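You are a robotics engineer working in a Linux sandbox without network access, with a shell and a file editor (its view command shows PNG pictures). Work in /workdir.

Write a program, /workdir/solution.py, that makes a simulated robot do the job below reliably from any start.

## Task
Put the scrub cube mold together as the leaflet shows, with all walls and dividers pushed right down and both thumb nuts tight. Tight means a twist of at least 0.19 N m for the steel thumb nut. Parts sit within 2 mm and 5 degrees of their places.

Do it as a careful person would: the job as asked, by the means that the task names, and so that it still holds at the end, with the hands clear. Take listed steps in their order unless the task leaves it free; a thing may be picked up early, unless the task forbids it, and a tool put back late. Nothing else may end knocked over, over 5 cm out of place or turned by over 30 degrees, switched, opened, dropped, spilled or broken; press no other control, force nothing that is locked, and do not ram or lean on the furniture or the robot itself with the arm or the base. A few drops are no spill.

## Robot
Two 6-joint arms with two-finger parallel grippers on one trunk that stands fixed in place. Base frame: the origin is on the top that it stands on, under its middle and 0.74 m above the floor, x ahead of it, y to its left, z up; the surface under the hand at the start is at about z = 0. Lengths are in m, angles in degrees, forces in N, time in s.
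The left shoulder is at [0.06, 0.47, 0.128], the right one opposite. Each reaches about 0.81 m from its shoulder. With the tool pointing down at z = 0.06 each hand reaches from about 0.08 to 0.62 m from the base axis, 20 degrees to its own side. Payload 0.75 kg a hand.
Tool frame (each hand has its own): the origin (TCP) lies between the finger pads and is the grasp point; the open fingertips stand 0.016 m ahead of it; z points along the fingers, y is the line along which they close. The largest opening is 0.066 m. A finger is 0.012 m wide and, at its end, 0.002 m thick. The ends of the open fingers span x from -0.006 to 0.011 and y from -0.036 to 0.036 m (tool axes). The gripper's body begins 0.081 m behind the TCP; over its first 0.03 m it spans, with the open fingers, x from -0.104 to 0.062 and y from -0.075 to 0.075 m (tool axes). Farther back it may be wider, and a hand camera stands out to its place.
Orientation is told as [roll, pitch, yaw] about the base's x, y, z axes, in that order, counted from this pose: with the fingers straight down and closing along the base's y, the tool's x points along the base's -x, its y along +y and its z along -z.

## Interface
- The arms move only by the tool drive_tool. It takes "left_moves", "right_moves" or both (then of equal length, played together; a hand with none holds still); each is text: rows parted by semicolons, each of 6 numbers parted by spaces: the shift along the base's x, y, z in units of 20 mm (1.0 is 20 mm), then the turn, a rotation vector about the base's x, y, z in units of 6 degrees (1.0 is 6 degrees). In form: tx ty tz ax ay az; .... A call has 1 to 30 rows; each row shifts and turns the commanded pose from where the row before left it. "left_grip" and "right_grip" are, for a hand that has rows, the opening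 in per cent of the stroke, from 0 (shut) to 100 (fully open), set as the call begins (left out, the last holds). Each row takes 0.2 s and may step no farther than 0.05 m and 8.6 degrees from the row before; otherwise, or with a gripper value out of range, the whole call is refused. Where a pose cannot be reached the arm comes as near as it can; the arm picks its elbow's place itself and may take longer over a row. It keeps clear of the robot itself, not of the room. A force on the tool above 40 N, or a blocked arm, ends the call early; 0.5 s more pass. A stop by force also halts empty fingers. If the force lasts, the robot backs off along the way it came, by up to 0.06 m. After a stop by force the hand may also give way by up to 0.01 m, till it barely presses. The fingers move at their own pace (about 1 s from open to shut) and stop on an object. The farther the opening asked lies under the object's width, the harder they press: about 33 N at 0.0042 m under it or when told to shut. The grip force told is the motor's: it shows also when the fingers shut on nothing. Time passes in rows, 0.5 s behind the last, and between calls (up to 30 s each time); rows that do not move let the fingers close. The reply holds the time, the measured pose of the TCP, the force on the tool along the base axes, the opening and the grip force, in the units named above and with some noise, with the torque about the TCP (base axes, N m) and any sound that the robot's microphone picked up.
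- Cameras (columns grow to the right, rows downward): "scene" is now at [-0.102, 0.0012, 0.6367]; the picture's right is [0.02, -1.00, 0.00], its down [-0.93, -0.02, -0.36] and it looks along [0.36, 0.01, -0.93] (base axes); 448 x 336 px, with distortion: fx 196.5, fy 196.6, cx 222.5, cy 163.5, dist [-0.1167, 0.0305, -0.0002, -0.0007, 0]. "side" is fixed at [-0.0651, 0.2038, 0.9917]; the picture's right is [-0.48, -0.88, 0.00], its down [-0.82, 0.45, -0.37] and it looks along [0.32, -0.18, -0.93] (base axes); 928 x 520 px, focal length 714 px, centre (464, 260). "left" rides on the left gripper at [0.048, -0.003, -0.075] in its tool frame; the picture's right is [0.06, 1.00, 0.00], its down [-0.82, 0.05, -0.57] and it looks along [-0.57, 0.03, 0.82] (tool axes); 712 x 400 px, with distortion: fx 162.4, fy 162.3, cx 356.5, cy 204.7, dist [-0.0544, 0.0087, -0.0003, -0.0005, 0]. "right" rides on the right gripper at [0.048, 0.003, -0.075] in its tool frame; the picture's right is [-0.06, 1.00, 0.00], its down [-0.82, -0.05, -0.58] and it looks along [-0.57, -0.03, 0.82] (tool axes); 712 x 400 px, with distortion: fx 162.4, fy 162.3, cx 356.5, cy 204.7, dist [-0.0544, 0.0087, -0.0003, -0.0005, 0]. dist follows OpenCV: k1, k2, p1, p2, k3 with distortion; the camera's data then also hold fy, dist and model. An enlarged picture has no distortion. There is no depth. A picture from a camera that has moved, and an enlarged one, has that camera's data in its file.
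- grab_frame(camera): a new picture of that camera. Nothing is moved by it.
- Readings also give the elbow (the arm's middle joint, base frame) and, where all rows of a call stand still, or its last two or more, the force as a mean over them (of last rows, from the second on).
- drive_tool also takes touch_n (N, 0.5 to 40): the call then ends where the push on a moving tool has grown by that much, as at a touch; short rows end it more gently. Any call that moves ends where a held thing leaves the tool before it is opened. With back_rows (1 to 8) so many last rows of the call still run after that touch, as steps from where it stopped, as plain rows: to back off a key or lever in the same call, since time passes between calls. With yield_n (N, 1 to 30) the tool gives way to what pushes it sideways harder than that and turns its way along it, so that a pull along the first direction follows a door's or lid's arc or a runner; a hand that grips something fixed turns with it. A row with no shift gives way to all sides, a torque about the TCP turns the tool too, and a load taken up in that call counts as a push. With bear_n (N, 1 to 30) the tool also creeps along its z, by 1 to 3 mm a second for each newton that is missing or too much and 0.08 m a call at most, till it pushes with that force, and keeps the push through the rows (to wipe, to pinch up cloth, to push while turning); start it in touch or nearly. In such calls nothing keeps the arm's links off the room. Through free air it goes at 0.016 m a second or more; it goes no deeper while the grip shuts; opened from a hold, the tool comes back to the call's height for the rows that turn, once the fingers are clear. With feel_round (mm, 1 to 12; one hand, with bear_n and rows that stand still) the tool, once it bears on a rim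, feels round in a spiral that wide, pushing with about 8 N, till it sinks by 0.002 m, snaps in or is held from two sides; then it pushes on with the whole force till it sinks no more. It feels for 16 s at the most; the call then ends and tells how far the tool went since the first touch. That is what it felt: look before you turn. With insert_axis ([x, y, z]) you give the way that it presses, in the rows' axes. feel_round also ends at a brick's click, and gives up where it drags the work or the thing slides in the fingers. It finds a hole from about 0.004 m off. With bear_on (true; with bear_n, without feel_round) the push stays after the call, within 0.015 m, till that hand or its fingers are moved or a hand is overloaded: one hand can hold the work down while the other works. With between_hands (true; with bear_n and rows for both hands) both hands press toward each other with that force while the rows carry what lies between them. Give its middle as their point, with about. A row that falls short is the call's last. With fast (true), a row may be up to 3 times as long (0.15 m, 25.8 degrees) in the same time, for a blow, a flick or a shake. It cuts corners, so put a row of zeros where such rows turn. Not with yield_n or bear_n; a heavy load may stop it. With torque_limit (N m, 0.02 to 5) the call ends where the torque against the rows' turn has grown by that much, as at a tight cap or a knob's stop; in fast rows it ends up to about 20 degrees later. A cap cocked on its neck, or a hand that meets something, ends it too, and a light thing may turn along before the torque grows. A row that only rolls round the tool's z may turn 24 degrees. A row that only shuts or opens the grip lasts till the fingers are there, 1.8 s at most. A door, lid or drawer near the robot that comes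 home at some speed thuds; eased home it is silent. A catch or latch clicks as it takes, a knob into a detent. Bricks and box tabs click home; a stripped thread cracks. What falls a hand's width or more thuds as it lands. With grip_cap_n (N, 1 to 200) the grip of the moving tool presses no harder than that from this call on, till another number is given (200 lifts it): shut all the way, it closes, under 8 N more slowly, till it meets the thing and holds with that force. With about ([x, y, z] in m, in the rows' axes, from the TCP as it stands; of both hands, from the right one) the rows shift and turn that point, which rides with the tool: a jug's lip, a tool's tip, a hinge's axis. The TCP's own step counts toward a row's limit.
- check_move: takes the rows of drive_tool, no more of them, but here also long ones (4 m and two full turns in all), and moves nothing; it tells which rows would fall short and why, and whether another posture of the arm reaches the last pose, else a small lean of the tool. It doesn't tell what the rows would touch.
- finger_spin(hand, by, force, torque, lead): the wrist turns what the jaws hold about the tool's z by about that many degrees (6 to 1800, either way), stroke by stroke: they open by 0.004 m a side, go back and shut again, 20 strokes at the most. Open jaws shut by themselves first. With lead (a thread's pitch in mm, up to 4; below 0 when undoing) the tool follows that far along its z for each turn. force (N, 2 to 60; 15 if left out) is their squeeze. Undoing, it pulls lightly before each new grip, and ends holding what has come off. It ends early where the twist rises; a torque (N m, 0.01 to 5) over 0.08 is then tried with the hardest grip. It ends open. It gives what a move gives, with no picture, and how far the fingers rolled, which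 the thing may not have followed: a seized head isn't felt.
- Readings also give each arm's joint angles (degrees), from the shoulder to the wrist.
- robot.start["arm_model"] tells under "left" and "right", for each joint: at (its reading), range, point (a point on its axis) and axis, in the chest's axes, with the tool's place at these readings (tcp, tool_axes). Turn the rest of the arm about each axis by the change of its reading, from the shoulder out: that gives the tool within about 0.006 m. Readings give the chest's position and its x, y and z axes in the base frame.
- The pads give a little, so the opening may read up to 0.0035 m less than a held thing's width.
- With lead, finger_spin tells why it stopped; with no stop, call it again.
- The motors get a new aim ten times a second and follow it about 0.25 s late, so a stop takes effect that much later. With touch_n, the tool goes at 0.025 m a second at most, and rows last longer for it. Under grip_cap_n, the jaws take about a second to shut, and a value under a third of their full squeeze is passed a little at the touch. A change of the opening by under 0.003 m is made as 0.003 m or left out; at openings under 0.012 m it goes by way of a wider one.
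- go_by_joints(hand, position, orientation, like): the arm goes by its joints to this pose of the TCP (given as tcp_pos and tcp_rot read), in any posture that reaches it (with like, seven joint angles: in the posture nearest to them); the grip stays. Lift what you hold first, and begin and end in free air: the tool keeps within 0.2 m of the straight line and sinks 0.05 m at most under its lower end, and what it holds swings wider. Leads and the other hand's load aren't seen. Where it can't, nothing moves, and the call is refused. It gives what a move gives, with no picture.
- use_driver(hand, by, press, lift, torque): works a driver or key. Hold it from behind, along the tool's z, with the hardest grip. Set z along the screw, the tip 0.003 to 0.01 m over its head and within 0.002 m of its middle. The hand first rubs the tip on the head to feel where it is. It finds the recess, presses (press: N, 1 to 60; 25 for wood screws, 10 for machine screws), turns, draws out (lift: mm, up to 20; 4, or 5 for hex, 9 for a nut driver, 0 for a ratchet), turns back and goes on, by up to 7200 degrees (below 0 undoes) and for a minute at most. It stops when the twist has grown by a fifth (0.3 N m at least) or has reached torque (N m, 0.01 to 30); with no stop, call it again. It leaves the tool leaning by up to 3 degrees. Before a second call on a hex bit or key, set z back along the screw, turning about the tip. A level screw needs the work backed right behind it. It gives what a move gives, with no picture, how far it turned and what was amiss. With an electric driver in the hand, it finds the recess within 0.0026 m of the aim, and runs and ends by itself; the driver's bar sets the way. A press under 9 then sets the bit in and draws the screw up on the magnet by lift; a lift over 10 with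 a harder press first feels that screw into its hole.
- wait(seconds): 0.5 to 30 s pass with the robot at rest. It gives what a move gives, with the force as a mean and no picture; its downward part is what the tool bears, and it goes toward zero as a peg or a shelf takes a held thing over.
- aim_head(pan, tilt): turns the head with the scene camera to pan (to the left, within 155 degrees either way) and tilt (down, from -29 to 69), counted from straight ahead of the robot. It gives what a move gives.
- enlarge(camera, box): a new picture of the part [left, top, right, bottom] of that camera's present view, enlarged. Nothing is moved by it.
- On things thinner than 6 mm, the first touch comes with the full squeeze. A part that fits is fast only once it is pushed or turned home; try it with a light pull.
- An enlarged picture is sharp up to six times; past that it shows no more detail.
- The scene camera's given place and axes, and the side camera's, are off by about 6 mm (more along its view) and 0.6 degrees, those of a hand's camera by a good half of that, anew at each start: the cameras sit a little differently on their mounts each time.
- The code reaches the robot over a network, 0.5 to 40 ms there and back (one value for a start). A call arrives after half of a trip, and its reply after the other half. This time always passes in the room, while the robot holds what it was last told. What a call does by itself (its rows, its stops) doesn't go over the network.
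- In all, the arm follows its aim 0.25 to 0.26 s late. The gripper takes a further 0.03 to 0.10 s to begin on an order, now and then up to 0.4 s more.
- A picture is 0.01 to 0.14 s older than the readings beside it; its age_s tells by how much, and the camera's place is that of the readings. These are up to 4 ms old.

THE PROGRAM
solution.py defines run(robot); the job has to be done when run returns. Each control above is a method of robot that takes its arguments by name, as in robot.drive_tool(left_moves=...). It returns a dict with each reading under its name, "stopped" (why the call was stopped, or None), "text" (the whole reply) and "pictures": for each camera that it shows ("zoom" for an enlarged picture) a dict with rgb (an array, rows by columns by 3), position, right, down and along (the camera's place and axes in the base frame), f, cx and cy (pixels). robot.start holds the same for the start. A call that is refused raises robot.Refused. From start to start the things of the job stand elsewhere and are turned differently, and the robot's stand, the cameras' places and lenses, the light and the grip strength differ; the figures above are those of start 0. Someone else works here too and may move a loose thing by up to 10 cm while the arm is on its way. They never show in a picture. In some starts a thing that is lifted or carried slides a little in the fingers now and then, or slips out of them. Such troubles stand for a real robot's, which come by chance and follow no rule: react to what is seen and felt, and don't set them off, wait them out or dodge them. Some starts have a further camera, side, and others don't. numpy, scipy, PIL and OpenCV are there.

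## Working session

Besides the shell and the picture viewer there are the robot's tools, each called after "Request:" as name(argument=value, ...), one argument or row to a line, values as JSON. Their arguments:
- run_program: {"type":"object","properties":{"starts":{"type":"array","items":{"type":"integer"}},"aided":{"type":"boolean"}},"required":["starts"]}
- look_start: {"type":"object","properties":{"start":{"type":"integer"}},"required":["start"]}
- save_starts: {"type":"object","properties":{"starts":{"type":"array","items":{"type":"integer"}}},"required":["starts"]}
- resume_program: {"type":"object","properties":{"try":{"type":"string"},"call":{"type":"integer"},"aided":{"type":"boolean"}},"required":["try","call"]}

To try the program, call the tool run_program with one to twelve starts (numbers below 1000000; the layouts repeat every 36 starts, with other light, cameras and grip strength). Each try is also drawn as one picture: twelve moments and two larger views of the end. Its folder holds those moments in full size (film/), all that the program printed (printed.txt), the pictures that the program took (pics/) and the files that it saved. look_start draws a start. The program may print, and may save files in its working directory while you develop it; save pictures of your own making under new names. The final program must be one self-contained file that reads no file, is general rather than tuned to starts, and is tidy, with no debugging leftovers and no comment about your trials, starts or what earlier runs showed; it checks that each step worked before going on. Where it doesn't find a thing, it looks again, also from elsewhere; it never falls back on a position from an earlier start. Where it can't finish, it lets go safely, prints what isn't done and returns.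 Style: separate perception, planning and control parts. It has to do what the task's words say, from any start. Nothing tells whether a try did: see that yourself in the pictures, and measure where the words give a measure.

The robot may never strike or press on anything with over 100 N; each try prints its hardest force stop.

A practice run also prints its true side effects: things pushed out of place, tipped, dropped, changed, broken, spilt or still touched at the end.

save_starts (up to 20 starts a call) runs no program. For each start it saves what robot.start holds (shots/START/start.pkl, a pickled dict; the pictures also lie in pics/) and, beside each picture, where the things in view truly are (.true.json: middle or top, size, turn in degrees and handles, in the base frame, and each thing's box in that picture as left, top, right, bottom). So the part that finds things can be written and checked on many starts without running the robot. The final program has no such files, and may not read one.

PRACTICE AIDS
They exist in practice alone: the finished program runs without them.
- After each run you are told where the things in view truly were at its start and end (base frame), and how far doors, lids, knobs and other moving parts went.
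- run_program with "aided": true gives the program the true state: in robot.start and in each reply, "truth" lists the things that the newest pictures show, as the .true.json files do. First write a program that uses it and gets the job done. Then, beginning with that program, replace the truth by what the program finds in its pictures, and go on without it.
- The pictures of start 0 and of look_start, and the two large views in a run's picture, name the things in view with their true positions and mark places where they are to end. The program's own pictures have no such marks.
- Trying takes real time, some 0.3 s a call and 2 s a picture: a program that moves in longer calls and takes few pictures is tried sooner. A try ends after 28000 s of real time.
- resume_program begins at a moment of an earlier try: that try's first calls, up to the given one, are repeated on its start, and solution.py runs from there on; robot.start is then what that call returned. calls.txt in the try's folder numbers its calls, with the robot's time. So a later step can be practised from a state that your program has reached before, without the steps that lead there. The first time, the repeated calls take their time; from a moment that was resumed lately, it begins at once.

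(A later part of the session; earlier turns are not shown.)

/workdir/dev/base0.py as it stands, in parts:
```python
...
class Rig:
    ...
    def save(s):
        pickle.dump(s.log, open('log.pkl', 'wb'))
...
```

```bash
cd /workdir; cat src/30_edges.py src/42_sight.py
```

```text
# ======================================================================
# Perception: matching the edges of known shapes in pictures
# ======================================================================

class View:
    """An enlarged (pinhole) picture and the pose of its camera."""

    def __init__(self, picture, at=None):
        self.image = cv2.GaussianBlur(np.asarray(picture["rgb"], np.float32), (0, 0), 0.7)
        self.f, self.centre = picture["f"], np.array([picture["cx"], picture["cy"]])
        self.pose = camera_pose(picture) if at is None else at
        self.size = np.array(self.image.shape[1::-1])

    def project(self, points):
        local = apply(inverse(self.pose), points)
        depth = np.maximum(local[..., 2], 1e-3)
        return local[..., :2] / depth[..., None] * self.f + self.centre, depth

    def rays(self, pixels):
        flat = (np.asarray(pixels, float) - self.centre) / self.f
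        return np.concatenate([flat, np.ones_like(flat[..., :1])], -1) @ self.pose[:3, :3].T

    def on_level(self, pixels, z):
        rays, origin = self.rays(pixels), self.pose[:3, 3]
        return origin + rays * ((z - origin[2]) / rays[..., 2:])

    def shows(self, pixels, margin=3):
        return np.all((pixels >= margin) & (pixels <= self.size - 1 - margin), axis=-1)

    def colours(self, pixels):
        """Colours at a two-dimensional array of pixels."""
        return cv2.remap(self.image, pixels.astype(np.float32), None, cv2.INTER_LINEAR,
                         borderMode=cv2.BORDER_REPLICATE)


def camera_pose(picture):
    axes = np.array([picture["right"], picture["down"], picture["along"]], float).T
    return pose(picture["position"], turn(turn_vector(axes)))


def enlarged(robot, camera, lens, points, most=5.0):
    """A new view through the lens, enlarged to take in points given in the camera's frame."""
    size = np.array(np.shape(lens["rgb"])[1::-1])
    flat = np.clip(points[:, :2] / np.maximum(points[:, 2:], 1e-3), -1.6, 1.6)
    k1, k2 = lens.get("dist", (0, 0))[:2]
    squared = (flat ** 2).sum(1, keepdims=True)
    pixels = np.clip(flat * (1 + k1 * squared + k2 * squared ** 2) * lens["f"] + [lens["cx"], lens["cy"]], 0, size)
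    half = size / 2 * np.clip(np.max((np.ptp(pixels, axis=0) + 12) / size), 1 / most, 0.8)
    centre = np.clip((pixels.min(0) + pixels.max(0)) / 2, half, size - half)
    box = [round(float(edge), 2) for edge in (*(centre - half), *(centre + half))]
    return View(robot.enlarge(camera=camera, box=box)["pictures"]["zoom"])


def hidden(eye, points, body, margin):
    """Which points the body, grown by margin, hides from the eye."""
    to_body = inverse(body.pose)
    eye = apply(to_body, eye)
    rays = apply(to_body, points) - eye
    result = np.zeros(len(points), bool)
    for solid in body.shape.solids:
        rate = rays @ solid[:, :3].T
        rate[np.abs(rate) < 1e-12] = 1e-12
        crossing = (margin - solid[:, 3] - solid[:, :3] @ eye) / rate
        enter = np.where(rate < 0, crossing, 0).max(1)
        leave = np.where(rate > 0, crossing, 1).min(1)
        result |= enter < leave
    return result


def edges_facing(body, eye):
    """Ends, outward direction (zero on a crease) and paint of the edges turned to the eye."""
    shape, eye = body.shape, apply(inverse(body.pose), eye)
    a, b, first, second = shape.edges.transpose(1, 0, 2)
    sight = unit(eye - (a + b) / 2)
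    lit_first, lit_second = (sight * first).sum(1) > 0, (sight * second).sum(1) > 0
    outward = np.where((lit_first ^ lit_second)[:, None], first + second, 0)
    paints = np.array([PAINT_NAMES.index(paint) for paint in shape.paints])
    holes = paints == PAINT_NAMES.index("hole")
    outward[holes] = np.cross(unit(b - a), second)[holes]
    edges = [np.c_[a, b, outward, paints][np.where(holes, lit_second, lit_first | lit_second)]]
    for centre, radius, low, high, paint in shape.rods:
        toward = (eye - centre) * [1, 1, 0]
        for side in (1, -1) if norm(toward) > 1.5 * radius else ():
            out = turn(Z * side * np.arccos(radius / norm(toward))) @ unit(toward)
            foot = centre + out * radius
            edges.append([np.r_[foot + Z * low, foot + Z * high, out, PAINT_NAMES.index(paint)]])
    a, b, outward, paints = np.split(np.concatenate(edges), [3, 6, 9], axis=1)
    return apply(body.pose, a), apply(body.pose, b), outward @ body.pose[:3, :3].T, paints[:, 0].astype(int)


class Probes:
    """Points on the edges that a view should show, each with the edges found across it."""
    SPACING = 7
    CHOICES = 5

    def __init__(self, view, bodies, others, reach):
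        self.view = view
        self.place(bodies, others)
        if len(self.points):
            self.search(int(reach))
        else:
            self.offsets = self.weights = np.zeros((0, self.CHOICES))

    def along_edges(self, body, owner):
        a, b, outward, paints = edges_facing(body, self.view.pose[:3, 3])
        fractions = np.linspace(0, 1, 33)
        pixels, depth = self.view.project(a[:, None] + fractions[:, None] * (b - a)[:, None])
        inside = self.view.shows(pixels, -60) & (depth > 0.02)
        lengths = np.linalg.norm(np.diff(pixels, axis=1), axis=2) * (inside[:, 1:] & inside[:, :-1])
        total = lengths.sum(1)
        rounded = np.isin(paints, [PAINT_NAMES.index("hole"), PAINT_NAMES.index("steel")])
        counts = np.maximum(1, np.round(total / self.SPACING / np.sqrt(np.maximum(1, total / 70)))).astype(int)
        counts[total < np.where(rounded, 1, 5)] = 0
        edge = np.repeat(np.arange(len(a)), counts)
        rank = np.arange(len(edge)) - (counts.cumsum() - counts)[edge]
        way = (total.cumsum() - total)[edge] + (rank + 0.5) * total[edge] / counts[edge]
        share = np.interp(way, np.r_[0, lengths.cumsum()], np.arange(lengths.size + 1) / 32) - edge
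        points = a[edge] + share[:, None] * (b - a)[edge]
        return np.c_[points, unit(b - a)[edge], outward[edge], paints[edge], np.full(len(edge), owner)]

    def place(self, bodies, others):
        view = self.view
        rows = np.concatenate([self.along_edges(body, owner) for owner, body in enumerate(bodies)])
        rows = rows[view.shows(view.project(rows[:, :3])[0], 4)]
        for body in list(others) + list(bodies):
            rows = rows[~hidden(view.pose[:3, 3], rows[:, :3], body, -0.05 * MM)]
        self.points = rows[:, :3]
        self.paints, self.owners = rows[:, 9].astype(int), rows[:, 10].astype(int)
        self.pixels, depth = view.project(self.points)
        along = unit(view.project(self.points + rows[:, 3:6] * 1e-4)[0] - self.pixels)
        self.normals = along[:, ::-1] * [1, -1]
        slant = -((self.pixels - self.view.centre) * self.normals).sum(1) / view.f
        self.rates = np.c_[self.normals, slant] @ view.pose[:3, :3].T * (view.f / depth)[:, None]
        outward = (self.rates * rows[:, 6:9]).sum(1)
        self.on_outline = outward != 0
        self.normals[outward < 0] *= -1
        self.rates[outward < 0] *= -1

    def search(self, reach):
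        steps = np.arange(-reach - 4, reach + 5)
        line = self.pixels[:, None] + steps[:, None] * self.normals[:, None]
        along = (self.normals[:, ::-1] * [1, -1])[:, None]
        colour = sum(self.view.colours(line + along * k) for k in (-2, -0.7, 0.7, 2)) / 4
        change = np.zeros(colour.shape[:2])
        change[:, 1:-1] = np.linalg.norm(colour[:, 2:] - colour[:, :-2], axis=2)
        before, at, after = change[:, 3:-5], change[:, 4:-4], change[:, 5:-3]
        peak = (at > before) & (at >= after) & self.view.shows(line[:, 4:-4], 2)
        offsets = steps[4:-4] + 0.5 * (before - after) / np.minimum(before - 2 * at + after, -1e-6)
        sharp = at - 0.7 * np.minimum(change[:, 1:-7], change[:, 7:-1])
        strength = np.maximum(sharp, 0) / (colour[:, 4:-4].mean(2) + 60)
        weights = peak * strength ** 2 / (strength ** 2 + 0.06 ** 2)
        best = np.argsort(-weights, axis=1)[:, :2 * self.CHOICES]
        row = np.arange(len(best))[:, None]
        weights = weights[row, best] * self.paint_match(colour[row, best + 2], colour[row, best + 6])
        offsets = np.where(weights > 0, offsets[row, best], 0)
        best = np.argsort(-weights, axis=1)[:, :self.CHOICES]
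        self.offsets, self.weights = offsets[row, best], weights[row, best]

    def paint_match(self, inner, outer):
        inner, outer = likeness(inner, self.paints[:, None]), likeness(outer, self.paints[:, None])
        match = np.where(self.on_outline[:, None], inner * (1 - 0.4 * outer), 0.8 * np.maximum(inner, outer))
        return 0.15 + 0.85 * match

    def jacobian(self, pivot):
        return np.c_[self.rates, np.cross(self.points - pivot, self.rates)]


class Freedom:
    """A rigid motion about pivot, likely within root, that some views and bodies may share."""

    def __init__(self, members, pivot, root):
        self.members, self.pivot, self.root = list(members), np.array(pivot), root


class Match:
    """One guess of how views and bodies have moved, and how well the pictures bear it out."""

    def __init__(self, views, bodies, others, freedoms, state, reach):
        self.bodies, self.freedoms, self.state = bodies, freedoms, state
        self.moved = {thing: copy.copy(thing) for thing in views + bodies + others}
        steps = [freedom.root @ part for freedom, part in zip(freedoms, state.reshape(-1, 6))]
        for freedom, step in zip(freedoms, steps):
            for member in freedom.members:
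                self.moved[member].pose = motion(step, freedom.pivot) @ self.moved[member].pose
        shown, hiding = ([self.moved[body] for body in group] for group in (bodies, others))
        self.probes = [Probes(self.moved[view], shown, hiding, reach) for view in views]
        self.rates = np.block([[self.rate(view, probes, freedom, step) for freedom, step in zip(freedoms, steps)]
                               for view, probes in zip(views, self.probes)])
        self.offsets = np.concatenate([p.offsets for p in self.probes])
        self.weights = np.concatenate([p.weights for p in self.probes])
        self.owners = np.concatenate([p.owners for p in self.probes])
        self.count = len(self.owners)
        self.agreement = self.nearness(state[None], 1.2)[0].max(1)
        self.support = self.support_of(*bodies)
        self.score = self.agreement.sum() - 0.15 * self.count - 0.5 * state @ state

    def rate(self, view, probes, freedom, step):
        sense = np.array([(body in freedom.members) - (view in freedom.members) for body in self.bodies])
        return probes.jacobian(freedom.pivot + step[:3]) @ freedom.root * sense[probes.owners, None]

    def nearness(self, states, blur):
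        misses = self.offsets - ((states - self.state) @ self.rates.T)[..., None]
        return self.weights * np.exp(-0.5 * np.minimum((misses / blur) ** 2, 40))

    def scores(self, states, blur):
        return self.nearness(states, blur).max(2).sum(1) - 0.5 * (states ** 2).sum(1)

    def improved(self, states, blurs):
        """Expectation maximisation of several states at once, on the edges found here."""
        for blur in blurs:
            shares = self.nearness(states, blur)
            shares /= shares.sum(2, keepdims=True) + 0.25
            trust, pull = shares.sum(2), (shares * self.offsets).sum(2)
            noise = max(blur, 1.0) ** 2
            normal = (self.rates.T * trust[:, None]) @ self.rates / noise + np.eye(len(self.state))
            right = pull @ self.rates / noise - self.state
            states = self.state + np.linalg.solve(normal, right[..., None])[..., 0]
        return states

    def promising(self, reach, count):
        """The few best distinct states within reach, from a broad search."""
        blur = max(1.5, reach / 8)
        states = np.random.default_rng(0).normal(size=(int(50 * reach), len(self.state))) * 1.15
        states[0] = 0
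        scores = np.concatenate([self.scores(chunk, blur) for chunk in np.array_split(states, 16)])
        states = self.improved(states[np.argsort(-scores)[:24]], np.geomspace(blur, 1.2, 7))
        scores = self.scores(states, 1.3)
        chosen = []
        for index in np.argsort(-scores):
            apart = all(np.percentile(np.abs(self.rates @ (states[index] - s)), 90) > 2 for s in chosen)
            if apart and (not chosen or scores[index] > 0.7 * scores.max()):
                chosen.append(states[index])
        return chosen[:count]

    def support_of(self, *bodies):
        """The share of these bodies' edges in view that the pictures confirm."""
        mine = np.isin(self.owners, [self.bodies.index(body) for body in bodies])
        return float(np.minimum(self.agreement[mine] / 0.35, 1).sum() / max(mine.sum(), 12))

    def covariance(self, freedom):
        information = (self.rates.T * np.minimum(2 * self.agreement, 1)) @ self.rates + np.eye(len(self.state))
        first = 6 * self.freedoms.index(freedom)
        return freedom.root @ np.linalg.inv(information)[first:first + 6, first:first + 6] @ freedom.root.T

    def adopt(self):
        for thing, moved in self.moved.items():
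            thing.pose = moved.pose


def match_edges(views, bodies, others, freedoms, guesses=3):
    """The motions within the freedoms that lay the bodies on the pictures; others only hide."""
    def at(state, reach):
        return Match(views, bodies, others, freedoms, state, reach)

    first = at(np.zeros(6 * len(freedoms)), 5)
    if first.count < 8:
        return first
    reach = float(np.clip(2.8 * np.percentile(np.linalg.norm(first.rates, axis=1), 85), 6, 70))
    results = []
    for state in at(first.state, reach).promising(reach, guesses) if guesses else [first.state]:
        for near, blurs in ((8, (2.5, 1.8, 1.3, 1.0)), (5, (1.2, 0.9, 0.7, 0.7))):
            state = at(state, near).improved(state[None], blurs)[0]
        results.append(at(state, 5))
    return max(results, key=lambda result: result.score)


# ======================================================================
# Perception: close looks with the hands' cameras
# ======================================================================

CONFIRMED = 0.68      # the share of its edges by which a thing counts as seen


class Kit:
    """What is known of the base, the board and the parts."""

    def __init__(self, base, board, parts):
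        self.base, self.board, self.loose = base, board, parts
        self.placed = {}      # part: its place on the base

    def mold(self):
        return [self.base, *self.placed]

    def bodies(self, but=()):
        return [body for body in self.mold() + self.loose if body not in but]


def on_surface(bodies, shift_mm, turn_deg, tilt_deg=0.0):
    """The freedom to slide together on a level surface."""
    return Freedom(bodies, bodies[0].centre, spread([shift_mm, shift_mm, 0], [tilt_deg, tilt_deg, turn_deg]))


def wide_view(arm):
    return arm.picture(apply(arm.hand, [(0.085, 0, 0.04), (-0.1, 0, 0)]))


def measure_fingers(arm):
    """Corrects the camera's place on the hand by where it sees the fingertips."""
    shape = finger_shape(arm.opening)
    view = arm.picture(apply(arm.hand, shape.edges[:, 0]), 3)
    fingers = Body(shape, arm.hand)
    loose = Freedom([fingers], fingers.centre, spread([2.5, 2.5, 4], 0.3, view.pose[:3, :3]))
    match = match_edges([view], [fingers], [], [loose])
    if match.support > CONFIRMED:
        arm.mount = inverse(match.moved[fingers].pose) @ view.pose
    return match.support > CONFIRMED


def measure_hand(arm, kit):
    """Tells the arm's calibration where the hand is against the base and the board."""
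    view, hand = wide_view(arm), arm.body()
    hand_loose = Freedom([view, hand], hand.centre, arm.calibration.doubt(arm.joints))
    match = match_edges([view], [kit.base, kit.board], kit.loose + [hand],
                        [hand_loose, on_surface([kit.board], 0.3, 0.05)])
    if match.support > CONFIRMED:
        match.adopt()
        arm.calibration.learn(arm.joints, hand.pose, match.covariance(hand_loose))
    return match.support > CONFIRMED


def first_confirmed(matches, good=0.8):
    """Adopts the first good match, or else the best one if it is confirmed."""
    best = None
    for match in matches:
        if best is None or match.support > best.support + 0.02:
            best = match
        if best.support > good:
            break
    if best.support > CONFIRMED:
        best.adopt()
    return best.support > CONFIRMED


def measure_hold(arm, view):
    """Measures how the part sits in the fingers; it may have slid or swivelled."""
    hand, part = arm.body(), arm.load()
    pad, axes, before = apply(hand.pose, PAD), hand.pose[:3, :3], part.pose

    def matches():
        for scale, swivel in ((0.4, 0), (1.4, 0), (1.4, 12), (1.4, -12), (1.4, 26), (1.4, -26)):
            part.pose = motion(np.r_[0, 0, 0, axes[:, 1] * swivel * DEG], pad) @ before
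            root = spread([2.5 * scale, 0.5, 2.5 * scale], [1.0, 4 * scale, 0.7], axes)
            yield match_edges([view], [part], [hand], [Freedom([part], pad, root)])

    seen = first_confirmed(matches(), 0.85)
    if seen:
        arm.hold = inverse(hand.pose) @ part.pose
    arm.load()
    return seen


def measure_mold(arm, kit, view):
    """Measures the mold, with all that sits in it, against the hand."""
    hand, mold = arm.body(), kit.mold()
    others = kit.loose + [hand]
    return first_confirmed(
        match_edges([view], mold, others, [Freedom(mold, hand.centre, spread([shift, shift, 0.8], [0.25, 0.25, angle]))])
        for shift, angle in ((1, 0.4), (4, 3)))


def measure_play(arm, kit, view):
    """Measures where each placed part sits within its play."""
    for part, place in kit.placed.items():
        part.pose = kit.base.pose @ place
    mold = kit.mold()
    freedoms = [on_surface([part], 0.35, 0.12, 0.1) for part in kit.placed]
    freedoms.append(Freedom(mold, arm.hand[:3, 3], spread(0.5, 0.2)))
    match = match_edges([view], mold, kit.loose + [arm.body()], freedoms, guesses=0)
    match.adopt()
    return match


def measure_part(arm, kit, part, shift_mm, turn_deg, view=None):
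    """Measures one part against the hand; shift_mm and turn_deg are its doubts along its own axes."""
    margin = 2.5 * np.max(shift_mm) * MM
    view = view or arm.picture(np.concatenate([part.corners() + side * margin for side in (X, -X, Y, -Y)]), 4)
    others = kit.bodies(but=[part]) + [arm.body()]
    root = spread(shift_mm, turn_deg, part.pose[:3, :3])
    return first_confirmed(match_edges([view], [part], others, [Freedom([part], part.centre, scale * root)])
                           for scale in (1, 2))
```

```bash
cd /workdir; cat dev/dbg.py dev/e11.py dev/mk.sh dev/lib.py dev/mont.py
```

```text
import pickle, time
np.set_printoptions(precision=2, suppress=True, linewidth=200)
SH={'long mold wall':LONG_WALL,'short mold wall':SHORT_WALL,'long divider':LONG_DIVIDER,'short divider':SHORT_DIVIDER,'steel thumb nut':NUT,'mold base':BASE,'mold parts board':BOARD}
def fs(s): return '[%s | %s]'%(' '.join('%5.2f'%v for v in s[:3]/MM),' '.join('%5.2f'%v for v in s[3:]/DEG))
def draw(p,scale=1):
    im=np.clip(p.view.image,0,255).astype(np.uint8)
    im=cv2.resize(im,None,fx=scale,fy=scale,interpolation=cv2.INTER_CUBIC)
    ag=(p.weights*np.exp(-.5*(p.offsets/1.2)**2)).max(1) if len(p.points) else []
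    for uv,a in zip(p.pixels,ag):
        cv2.circle(im,tuple(int(round(v*16)) for v in (uv+.5)*scale-.5),18,(0,255,0) if a>.4 else (0,90,255) if a>.15 else (255,0,0),-1,cv2.LINE_AA,4)
    return im
_n=[0]
def dump(m,tag):
    for p in m.probes:
        _n[0]+=1; cv2.imwrite('m%03d_%s.jpg'%(_n[0],tag),draw(p)[...,::-1],[cv2.IMWRITE_JPEG_QUALITY,92])
    return _n[0]
class Proxy:
    def __init__(s,robot,n=0): s.__dict__.update(r=robot,n=n,start=robot.start,last=robot.start)
    def __getattr__(s,k):
        if k.startswith('__') or k=='r': raise AttributeError(k)
        f=getattr(s.r,k)
        if k=='Refused': return f
        def g(**a):
            s.n+=1; r=f(**a)
            if 'left_tcp_pos' in r: s.last=r
            for key in r:
                if 'sound' in key or 'hear' in key or 'micro' in key: print('   SOUND',s.n,key,r[key])
            if r.get('stopped'): print('   STOP',s.n,k,r['stopped'])
            return r
        return g
_G=globals()
class _Pk(pickle.Pickler):
    def persistent_id(s,o):
        if type(o) is Proxy: return 'robot'
        if isinstance(o,type) and _G.get(o.__name__) is o: return o.__name__
        if isinstance(o,Shape):
            for k,v in _G.items():
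                if v is o: return k
        if isinstance(o,Step): return 'STEPS[%d]'%STEPS.index(o)
def checkpoint(P,state,tag):
    with open('ck_%d.pkl'%P.n,'wb') as f: _Pk(f).dump(state)
    print('== checkpoint',P.n,tag,'t=%.0f'%P.last['time'])
def restore(robot,run,n):
    P=Proxy(robot,n)
    class U(pickle.Unpickler):
        def persistent_load(s,k): return P if k=='robot' else eval(k,_G)
    return P,U(open('/workdir/runs/%s/ck_%d.pkl'%(run,n),'rb')).load()
import builtins
def print(*a):
    with open('log.txt','a') as f: builtins.print(*a,file=f)
import sys
_fc=first_confirmed
def first_confirmed(matches,*a):
    seen=[]
    def it():
        for m in matches: seen.append((m,m.bodies[0].pose)); yield m
    ok=_fc(it(),*a); m,p0=max(seen,key=lambda x:x[0].support); tag=sys._getframe(1).f_code.co_name[8:]
    _last[tag]=(dump(m,tag) if (tag=='part' or m.support<0.85 or not ok or len(seen)>1 or _last.get(tag+'n',0)%6==0) else 0,m.support); _last[tag+'n']=_last.get(tag+'n',0)+1
    d=step_between(seen[0][1],m.moved[m.bodies[0]].pose)
    if tag=='part' or not ok or len(seen)>1 or norm(d[:3])>.002 or norm(d[3:])>1.5*DEG: print('  #%d'%_last[tag][0],tag,'' if ok else 'FAILED',fs(d),' '.join('%.2f'%x[0].support for x in seen),m.count)
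    return ok
_last={}
def _wrap(cls,name,before=None,after=None):
    f=getattr(cls,name)
    def g(s,*a,**k):
        if before: before(s)
        r=f(s,*a,**k)
        if after: after(s,r)
        return r
    setattr(cls,name,g)
def _say(s,r):
    a=s.arm; fr=sys._getframe(2); L=fr.f_locals
    print('   ',fr.f_code.co_name[:4],L.get('stalls',' '),fs(s.offset()),'lag %.1f'%((a.reading[2,3]-a.command[2,3]-L.get('free_lag',0))/MM),'F%.0f,%.0f,%.1f'%tuple(a.force),'#%d %.2f'%_last['hold'],'#%d %.2f'%_last['mold'])
_wrap(Worker,'look',after=_say)
_wrap(Worker,'lower',before=lambda s:(print('  hold',fs(step_between(inverse(s.move.grip),s.arm.hold)),'w',s.arm.opening,'stretch %.3f'%s.arm.stretch(s.arm.hand),np.degrees(s.arm.joints).round()),checkpoint(s.arm.robot,[STATE,s],'lower')),after=lambda s,r:print('  lowered t=%.0f'%s.arm.robot.last['time']))
_wrap(Worker,'tighten',before=lambda s:checkpoint(s.arm.robot,[STATE,s],'tighten'),after=lambda s,r:print('  TIGHT',s.arm.torque,'base',s.kit.base.centre/MM,'%.1f'%(heading(s.kit.base.pose[:3,0])/DEG)))
_wrap(Worker,'nut_height',after=lambda s,r:print('      hand',(s.arm.hand[:3,3]-s.part.centre)/MM,s.arm.hand[:2,2]/DEG,'base',s.kit.base.centre/MM,'%.1f'%(heading(s.kit.base.pose[:3,0])/DEG)))
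def aided_kit(robot):
    T=robot.start['truth']
    parts=[Body(SH[t['name']],flat_pose(*t['centre'],t['yaw']*DEG)) for t in T if t['name'] in SH and SH[t['name']] not in (BASE,BOARD)]
    B=np.mean([p.centre for p in parts if p.shape is LONG_WALL],0)-[0.094,0.232,0.02]
    return Kit(Body(BASE,flat_pose(*B,-90*DEG)),Body(BOARD,flat_pose(*(B+[.03,0,0]),-90*DEG)),parts)
def park(a):
    s=1 if a.side=='left' else -1
    if a.hand[2,3]<0.12: a.go(a.within_reach(shifted(a.hand,Z*(0.14-a.hand[2,3]))))
    a.swing_to(downward([0.28,0.5 if s>0 else -0.36,0.22],-s*10*DEG))
def calibrate(a,kit):
    B=kit.base.centre; s=1 if a.side=='left' else -1
    a.swing_to(a.within_reach(downward(B+[0,0.04*s,0.12],-90*s*DEG))); a.set_fingers(0.04)
    print('fingers',measure_fingers(a),fs(step_between(a.told_mount,a.mount)))
    for d,yaw in (([0,0.1*s,0.18],-90*s),([-0.04,0.05*s,0.13],0),([0,0.02*s,0.13],70*s),([0.02,0.05*s,0.13],-160*s)):
        a.swing_to(a.within_reach(downward(B+d,yaw*DEG))); a.set_fingers(0.04); h=copy.deepcopy(a.calibration); print(measure_hand(a,kit),fs(step_between(h.hand(a.joints),a.hand)),fs(step_between(a.command,a.reading)))
def run(robot):
    global STATE
    P=Proxy(robot); kit=aided_kit(robot); arms=[Arm(P,'left'),Arm(P,'right')]; STATE=[kit,arms]
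    park(arms[0]); calibrate(arms[1],kit); park(arms[1]); calibrate(arms[0],kit); last=arms[0]
    for step in STEPS:
        free=list(range(len(step.places)))
        while free:
            checkpoint(P,STATE,step.shape.name)
            mv=next_move(arms,kit,step,free); print('MOVE',step.shape.name,mv.arm.side,mv.place,'cost %.1f'%mv.cost,'lean %.0f'%np.degrees(np.arcsin(mv.grip[2,0])))
            if mv.arm is not last: park(last)
            last=mv.arm; w=Worker(mv,kit)
            try:
                w.work(); free.remove(mv.place); kit.loose.remove(mv.part); kit.placed[mv.part]=mv.seat; mv.part.pose=kit.base.pose@mv.seat
                w.go(shifted(last.hand,np.r_[kit.base.centre[:2]-last.hand[:2,3]-0.03*last.hand[:2,0],0.15-last.hand[2,3]]),opening=0.066)
                m=measure_play(last,kit,w.look()); print('  PLAY #%d'%dump(m,'play'),' '.join('%.2f'%m.support_of(p) for p in kit.placed),fs(w.offset()))
            except Trouble as e:
                print('TROUBLE',e); wide_view(last); return
    park(last)
#!/bin/bash
# usage: mk.sh [dev files...]  -> solution.py
cd /workdir; cat src/[1-9]*.py > solution.py
for f in "$@"; do echo >> solution.py; cat dev/$f >> solution.py; done
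python3 -m py_compile solution.py && wc -l solution.py
import glob,pickle,json,time,sys
for _f in sorted(glob.glob('/workdir/src/[1-9]*.py')): exec(compile(open(_f).read(),_f,'exec'))
from PIL import Image
np.set_printoptions(precision=2,suppress=True,linewidth=200)
SH={'long mold wall':LONG_WALL,'short mold wall':SHORT_WALL,'long divider':LONG_DIVIDER,'short divider':SHORT_DIVIDER,'steel thumb nut':NUT,'mold base':BASE,'mold parts board':BOARD}
def truth(s):
    T={}
    for f in glob.glob(f'/workdir/shots/{s%36}/pics/*.true.json'):
        for t in json.load(open(f))['things']: T[(t['name'],tuple(t['centre']))]=t
    out=[]
    for k in sorted(T):
        t=T[k]
        if t['name'] not in SH: continue
        c=list(t['centre']); sh=SH[t['name']]
        if sh in (BASE,BOARD): c[2]=0.009
        b=Body(sh,flat_pose(*c,t['yaw']*DEG)); b.tilt=t['tilt']; out.append(b)
    return out
def fs(s): return '[%s | %s]'%(' '.join('%5.2f'%v for v in s[:3]/MM),' '.join('%5.2f'%v for v in s[3:]/DEG))
def draw(p,scale=1):
    im=np.clip(p.view.image,0,255).astype(np.uint8)
    im=cv2.resize(im,None,fx=scale,fy=scale,interpolation=cv2.INTER_CUBIC)
    ag=(p.weights*np.exp(-.5*(p.offsets/1.2)**2)).max(1) if len(p.points) else []
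    for uv,a in zip(p.pixels,ag):
        cv2.circle(im,tuple(int(round(v*16)) for v in (uv+.5)*scale-.5),20,(0,255,0) if a>.4 else (0,90,255) if a>.15 else (255,0,0),-1,cv2.LINE_AA,4)
    return im
def sheet(ims,out='/tmp/a.png',cols=2):
    w=max(i.shape[1] for i in ims); h=max(i.shape[0] for i in ims)
    W=Image.new('RGB',(w*cols,h*((len(ims)+cols-1)//cols)))
    for k,i in enumerate(ims): W.paste(Image.fromarray(np.clip(i,0,255).astype(np.uint8)),(w*(k%cols),h*(k//cols)))
    W.save(out)
def tcp(r,h):
    return pose(r[h+'_tcp_pos'],Rotation.from_euler('xyz',r[h+'_tcp_rot'],degrees=True).as_matrix()@np.diag([-1.,1,-1]))
def looks(path):
    L=pickle.load(open(path,'rb')); last=None
    for n,k,r,c in L:
        if 'left_tcp_pos' in r: last=r
        if n=='enlarge': yield k['camera'],r['pictures']['zoom'],last,c
import sys
from PIL import Image
out=sys.argv[1]; cols=int(sys.argv[2]); fs=sys.argv[3:]
ims=[Image.open(f).convert('RGB') for f in fs]
w=max(i.width for i in ims); h=max(i.height for i in ims)
W=Image.new('RGB',(w*cols,h*((len(ims)+cols-1)//cols)))
for k,i in enumerate(ims): W.paste(i,(w*(k%cols),h*(k//cols)))
W.save(out)
```

```bash
cd /workdir; cut -c1-130 runs/017_start1/log.txt | head -90
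```

```text
fingers True [-2.65  0.79  2.09 |  0.07  0.05  0.15]
True [ 0.27  5.62  0.01 |  0.29 -2.67 -0.10] [-0.08  1.60 -18.75 | -1.93  1.10 -0.29]
True [-1.34  1.10 -0.43 | -0.07 -0.74 -0.14] [ 0.03 -3.41 -8.03 | -1.25  0.30 -0.00]
True [-0.09  0.26  0.07 | -0.03  0.03  0.00] [-0.80 -1.24 -8.72 | -1.01  0.18  0.31]
True [ 0.04  0.09 -0.05 |  0.03  0.01 -0.00] [-1.49 -0.67 -9.16 | -1.14  0.48 -0.12]
fingers True [-1.76 -1.30 -0.90 |  0.07  0.01 -0.09]
True [-2.56  3.34  2.61 | -1.44  3.17  1.35] [ 0.52 -2.41 -10.71 |  1.14  0.86  0.13]
True [ 0.63 -0.38 -0.10 | -0.05 -0.17 -0.14] [ 0.23  1.72 -3.02 |  0.60  0.23  0.13]
True [-0.54 -0.52 -0.05 |  0.15  0.02 -0.01] [-3.43  2.99 -6.61 |  0.99  0.43 -0.58]
True [ 0.12 -0.29  0.04 |  0.12  0.11 -0.01] [-1.88 -0.06 -14.45 |  1.59  0.91  0.08]
== checkpoint 32 long wall t=32
MOVE long wall left 1 cost 0.1 lean 0
  #1 part  [ 0.25 -0.44  0.48 | -0.06 -0.32 -0.05] 1.00 112
  #2 part  [ 0.17  0.12 -0.02 | -0.03 -0.02  0.06] 1.00 117
  #3 part  [ 0.20  0.25 -0.54 |  0.21 -0.66 -0.08] 1.00 113
  #4 part  [ 0.05  0.10  0.48 | -0.15  0.29  0.07] 1.00 113
    carr   [ 3.93 -0.02 85.85 |  2.93 -2.21  0.55] lag -7.0 F-5,10,-4.4 #0 0.98 #6 1.00
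  hold [ 0.94 -0.03 -1.08 |  0.05  0.61 -0.54] w 0.0234 stretch 0.485 [ 65.  16.  85.  -2.  81. -26.]
== checkpoint 47 lower t=49
    appr   [-1.54 -2.13 62.73 |  0.48 -0.36 -0.44] lag -8.5 F3,-6,1.9 #0 0.99 #0 1.00
  #0 hold  [-0.10  0.29 -2.73 |  2.85  0.16 -0.17] 0.99 113
    appr   [ 1.02 -0.42 54.52 |  0.65 -3.22 -0.51] lag -10.5 F5,-9,0.1 #0 0.99 #0 1.00
    appr   [ 0.46  0.68 55.19 |  0.31 -1.72 -0.19] lag -14.8 F6,-13,-1.6 #0 1.00 #0 1.00
    appr   [ 0.13  1.87 57.31 |  0.50 -0.30 -0.24] lag -15.1 F4,-12,-2.4 #0 0.99 #0 1.00
    appr   [-0.41  0.62 56.59 |  0.46 -0.05 -0.02] lag -13.2 F6,-12,0.0 #7 0.98 #0 1.00
    appr   [ 0.95 -0.38 52.66 | -0.10 -0.20 -0.04] lag -13.5 F6,-13,-0.4 #0 0.99 #8 1.00
    sink 0 [-0.21  0.07 48.48 | -0.38  0.31 -0.07] lag -2.2 F4,-8,-0.3 #0 0.99 #0 1.00
    sink 0 [-0.34  0.25 42.13 | -0.79  0.90 -0.01] lag 3.5 F-1,1,0.1 #0 0.99 #0 1.00
    sink 1 [ 1.08  0.30 40.13 | -0.20  0.49  0.31] lag 0.4 F-3,4,-2.6 #0 0.98 #0 1.00
    sink 0 [ 1.11  0.50 39.56 |  0.06  0.08  0.23] lag 1.5 F-4,8,-2.3 #0 0.98 #0 1.00
    sink 0 [ 0.62  0.44 38.36 |  0.19 -0.03  0.22] lag 0.9 F-5,8,-2.4 #9 0.98 #0 1.00
    sink 0 [ 0.07  0.11 31.71 |  0.00 -0.80 -0.05] lag 4.5 F-1,2,4.1 #0 0.99 #10 1.00
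    sink 1 [ 0.06  0.36 27.96 |  0.09 -0.67 -0.21] lag -1.2 F2,-4,-0.4 #0 0.99 #0 1.00
    sink 0 [-0.06  0.16 21.20 |  0.12  0.09 -0.18] lag 4.2 F-2,0,4.2 #0 0.98 #0 1.00
    sink 1 [ 0.21  0.00 18.95 |  0.10 -0.15  0.18] lag 0.2 F-2,2,-1.8 #0 0.99 #0 1.00
    sink 0 [-0.05 -0.00 13.05 | -0.03 -0.08  0.09] lag 5.2 F-2,2,5.1 #0 0.99 #0 1.00
    sink 1 [ 0.33 -0.16 10.24 | -0.01 -0.07  0.24] lag -0.5 F-2,5,-1.7 #11 0.99 #0 1.00
    sink 0 [ 0.06  0.26  7.27 |  0.00 -0.19  0.08] lag 5.1 F-2,2,6.3 #0 0.97 #12 0.99
    sink 1 [ 0.38  0.78  4.33 |  0.06 -0.16 -0.21] lag -1.1 F1,-2,0.1 #0 0.99 #0 0.99
    sink 0 [-0.21  0.78  4.31 |  0.06 -0.04 -0.22] lag 1.9 F-0,-1,3.8 #0 0.99 #0 0.99
    sink 1 [-0.24  0.98  2.98 |  0.08 -0.29 -0.37] lag 1.0 F-0,1,2.3 #0 0.98 #0 0.98
    sink 0 [-0.24  1.01  3.00 |  0.05 -0.31 -0.37] lag 2.0 F-0,2,5.5 #0 0.98 #0 0.98
    sink 1 [-0.37  0.86  1.76 |  0.10  0.07 -0.09] lag 1.0 F-0,-1,3.8 #13 0.98 #0 0.99
    sink 0 [-0.37  0.89  1.44 |  0.03  0.03 -0.09] lag 3.2 F-2,2,4.0 #0 0.98 #14 0.99
    sink 1 [-0.37  0.88  1.28 |  0.03 -0.07 -0.08] lag 2.3 F-2,5,2.8 #0 0.98 #0 0.99
    sink 2 [-0.35  0.96  1.37 |  0.07 -0.06 -0.11] lag 2.8 F-2,4,6.3 #0 0.97 #0 0.99
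    sink 3 [-0.38  1.00  1.57 |  0.24 -0.09 -0.11] lag 3.1 F-4,6,6.3 #0 0.98 #0 0.98
    sink 4 [-0.43  1.00  1.58 |  0.48 -0.10 -0.07] lag 3.4 F-2,1,6.4 #0 0.98 #0 0.99
    sink 5 [-0.44  1.17  1.85 |  0.33 -0.17 -0.08] lag 4.3 F-3,1,9.9 #15 0.98 #0 0.99
    lowe   [ 2.20 -3.55 54.85 |  0.86 -0.52  0.55] lag -11.3 F1,-2,-8.2 #0 0.99 #16 1.00
    appr   [ 1.65 -3.45 56.82 |  0.37 -0.44  0.55] lag -18.4 F3,-6,-4.5 #0 1.00 #0 1.00
    appr   [-2.06 -2.60 58.67 | -0.10  0.15  0.14] lag -15.2 F6,-11,-0.6 #0 0.98 #0 1.00
    appr   [-0.65 -1.21 54.69 | -0.10  0.20  0.10] lag -15.5 F6,-12,-1.3 #0 0.99 #0 1.00
    appr   [-0.28 -0.91 54.19 | -0.23  0.26  0.12] lag -15.8 F6,-12,-0.8 #0 0.98 #0 1.00
    sink 0 [ 0.09 -0.64 54.28 | -0.27  0.20 -0.04] lag 3.6 F4,-8,0.6 #17 0.98 #0 1.00
    sink 1 [ 0.44  1.65 53.88 | -0.07  0.02  0.09] lag 2.1 F0,-1,-3.6 #0 0.99 #18 1.00
    sink 2 [ 1.12  0.20 53.81 | -0.13  0.16 -0.61] lag 2.7 F1,-0,-3.4 #0 0.99 #0 1.00
    sink 3 [ 0.19  0.47 54.55 |  0.01  0.25  0.34] lag 4.0 F0,-2,-1.0 #0 0.98 #0 1.00
    sink 4 [ 0.60 -0.21 55.51 |  0.06  0.24 -0.50] lag 4.6 F-0,1,-3.0 #0 0.99 #0 1.00
    sink 5 [-0.25  0.03 57.20 | -0.35  0.15  0.50] lag 5.9 F-1,1,-2.2 #0 0.99 #0 1.00
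    lowe   [ 0.98  1.37 64.46 |  0.26 -0.64 -0.21] lag 0.0 F-2,3,-5.8 #19 0.99 #0 1.00
    appr   [-1.63 -1.00 65.10 | -0.09  0.14 -0.20] lag -11.4 F2,-5,-0.7 #0 0.99 #20 1.00
    appr   [-1.37 -0.69 61.35 | -0.07  0.31 -0.20] lag -10.8 F3,-8,1.2 #0 0.99 #0 1.00
    appr   [-0.64 -0.03 59.71 |  0.09  0.24 -0.11] lag -9.1 F3,-7,0.9 #0 1.00 #0 1.00
    appr   [ 0.07  0.39 58.03 |  0.12  0.20  0.03] lag -7.2 F2,-4,2.9 #0 1.00 #0 1.00
    appr   [-0.29 -0.41 56.50 | -0.20  0.43 -0.02] lag -5.2 F0,-3,2.3 #0 1.00 #0 1.00
    appr   [ 0.71 -0.11 53.02 | -0.36  0.45 -0.00] lag -5.4 F1,-1,2.3 #21 0.98 #0 1.00
    sink 0 [ 1.14  0.85 49.31 |  0.12 -0.15  0.01] lag -1.5 F-2,7,-1.8 #0 0.99 #22 1.00
    sink 0 [-0.16  0.26 39.61 |  0.14 -0.26 -0.00] lag 1.4 F-0,1,5.6 #0 0.99 #0 1.00
    sink 0 [-0.14  0.33 39.23 | -0.02 -0.62  0.12] lag 1.7 F0,-5,11.3 #0 0.99 #0 1.00
    sink 1 [ 0.66  0.36 34.92 | -0.17 -1.24  0.70] lag -1.5 F1,-3,0.7 #0 0.99 #0 1.00
    sink 0 [ 0.34  0.03 24.65 | -0.41 -0.30 -0.05] lag 0.7 F0,-1,2.9 #0 0.98 #0 1.00
    sink 0 [ 0.17  0.10 14.67 | -0.47 -0.30  0.06] lag 1.0 F-1,-1,2.8 #23 0.99 #0 1.00
    sink 0 [ 0.16  0.80  4.87 |  0.02 -0.05 -0.07] lag 0.7 F0,-1,2.3 #0 0.99 #24 0.98
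    sink 0 [-0.23  0.95  3.14 |  0.01 -0.13 -0.20] lag 0.8 F0,0,5.4 #0 0.99 #0 0.99
    sink 0 [-0.33  1.02  3.05 |  0.04 -0.22 -0.25] lag 1.7 F-1,2,5.6 #0 0.99 #0 1.00
    sink 1 [-0.12  0.96  1.29 |  0.05 -0.01 -0.00] lag 0.6 F-3,5,4.5 #0 0.98 #0 0.99
    sink 0 [-0.14  0.92  1.31 | -0.02 -0.05 -0.01] lag 3.3 F-3,4,8.3 #0 0.98 #0 0.99
    sink 1 [-0.27  0.98  1.45 |  0.11 -0.08 -0.03] lag 2.4 F-4,4,8.8 #25 0.97 #0 1.00
    sink 2 [-0.43  1.10  1.59 |  0.21 -0.14 -0.08] lag 2.7 F-1,1,9.7 #0 0.98 #26 0.99
    sink 3 [-0.49  1.18  1.70 |  0.32 -0.21 -0.06] lag 3.2 F-4,5,7.5 #0 0.98 #0 1.00
    sink 4 [-0.48  1.24  1.76 |  0.21 -0.24 -0.07] lag 3.6 F-3,3,11.5 #0 0.97 #0 0.99
    sink 5 [-0.52  1.38  1.90 |  0.20 -0.26 -0.07] lag 4.0 F-3,3,11.9 #0 0.98 #0 1.00
    lowe   [ 0.38  0.67 50.23 |  1.36 -0.06 -0.05] lag -16.4 F-1,-4,-8.4 #0 0.99 #0 1.00
    appr   [ 3.03 -5.23 54.80 |  0.32 -0.41  0.74] lag -20.6 F0,-1,-7.6 #27 1.00 #0 1.00
    appr   [ 2.11 -4.45 55.27 |  0.07 -0.36  0.40] lag -20.0 F1,-2,-6.9 #0 0.98 #28 0.99
    appr   [-1.40 -2.16 58.66 | -0.27  0.38  0.02] lag -17.3 F4,-10,-2.8 #0 0.97 #0 1.00
    appr   [-0.97 -2.10 57.99 | -0.38  0.41  0.03] lag -14.3 F6,-12,-1.6 #0 0.99 #0 1.00
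    appr   [-0.49 -0.43 55.56 | -0.35  0.38  0.03] lag -13.9 F2,-5,-3.6 #0 1.00 #0 1.00
    appr   [-0.82  0.57 55.68 | -0.15  0.50  0.13] lag -11.2 F3,-7,-0.7 #0 1.00 #0 1.00
```

```bash
cd /workdir; python3 dev/mont.py /tmp/a.png 1 runs/017_start1/m025* runs/017_start1/m026*; python3 -c "
from PIL import Image
im=Image.open('/tmp/a.png'); im.resize((im.width*2,im.height*2),Image.BICUBIC).save('/tmp/a.png')"; grep -B1 "lowered" runs/017_start*/log.txt | grep -v "^--" | cut -c1-130 | grep -v lowered
```

```text
runs/017_start3/log.txt-    sink 1 [ 0.12 -0.24  0.93 | -0.07  0.04 -0.18] lag 1.0 F-4,7,-0.4 #0 0.97 #0 0.99
runs/017_start3/log.txt-    sink 0 [-0.41 -0.08  0.47 | -0.13 -0.40  0.27] lag -0.6 F-5,7,3.2 #38 0.97 #0 0.97
runs/017_start3/log.txt-    sink 0 [ 0.50 -0.06  0.19 |  0.47 -0.64 -0.03] lag 0.9 F-1,0,5.8 #0 0.97 #0 0.97
runs/017_start3/log.txt-    sink 0 [-0.92  0.45  0.48 |  0.20  0.59 -0.02] lag 1.9 F4,-8,7.8 #0 0.96 #63 0.98
runs/017_start3/log.txt-    sink 0 [ 1.19  0.12  5.80 | -0.25  0.02  0.00] lag 2.4 F1,-4,13.2 #0 0.98 #0 0.98
runs/017_start3/log.txt-    sink 0 [ 0.20 -0.31  5.81 |  0.45  0.06  0.18] lag 2.5 F2,-2,9.3 #0 0.93 #0 0.90
runs/017_start3/log.txt-    sink 0 [-0.43 -0.21  0.17 | -0.27 -0.30  0.06] lag -1.6 F2,10,9.1 #0 0.97 #0 0.92
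runs/017_start3/log.txt-    sink 1 [ 0.12 -0.21  0.66 |  0.23 -0.16 -0.16] lag 1.0 F-4,-9,-1.1 #0 0.97 #0 0.94
runs/017_start3/log.txt-    sink 0 [-0.11  0.19 -0.20 |  0.43  0.72  0.02] lag -1.8 F4,13,7.6 #0 1.00 #0 0.96
runs/017_start4/log.txt-    sink 2 [ 0.07  0.32  0.62 |  0.20  0.10 -0.21] lag 1.3 F-1,-4,1.7 #16 0.97 #0 1.00
runs/017_start4/log.txt-    sink 0 [-0.10 -0.00  0.25 | -0.16 -0.46  0.19] lag -0.7 F1,-2,3.0 #0 0.97 #0 0.96
runs/017_start4/log.txt-    sink 0 [-0.26 -0.24 -0.02 | -0.01 -0.24  0.22] lag 1.2 F2,-5,11.0 #0 1.00 #0 0.97
runs/017_start4/log.txt-    sink 3 [ 0.04  0.05  0.15 |  0.27 -0.34 -0.42] lag 3.0 F-0,2,8.8 #0 0.99 #0 0.95
runs/017_start4/log.txt-    sink 0 [-0.59  0.56  5.60 |  0.01 -0.10 -0.27] lag 1.9 F2,-3,3.3 #0 0.99 #0 0.94
runs/017_start4/log.txt-    sink 0 [-0.62  0.49  5.75 |  0.46 -0.13 -0.46] lag 2.0 F-1,-1,12.8 #0 1.00 #0 0.98
runs/017_start4/log.txt-    sink 0 [ 0.08  0.11  0.52 | -0.02  0.41  0.19] lag 1.8 F-6,-15,2.7 #0 0.95 #102 0.93
runs/017_start8/log.txt-    sink 2 [-0.40  0.92  0.93 |  0.29  0.01 -0.10] lag 1.1 F-3,-0,8.3 #0 0.96 #14 1.00
```

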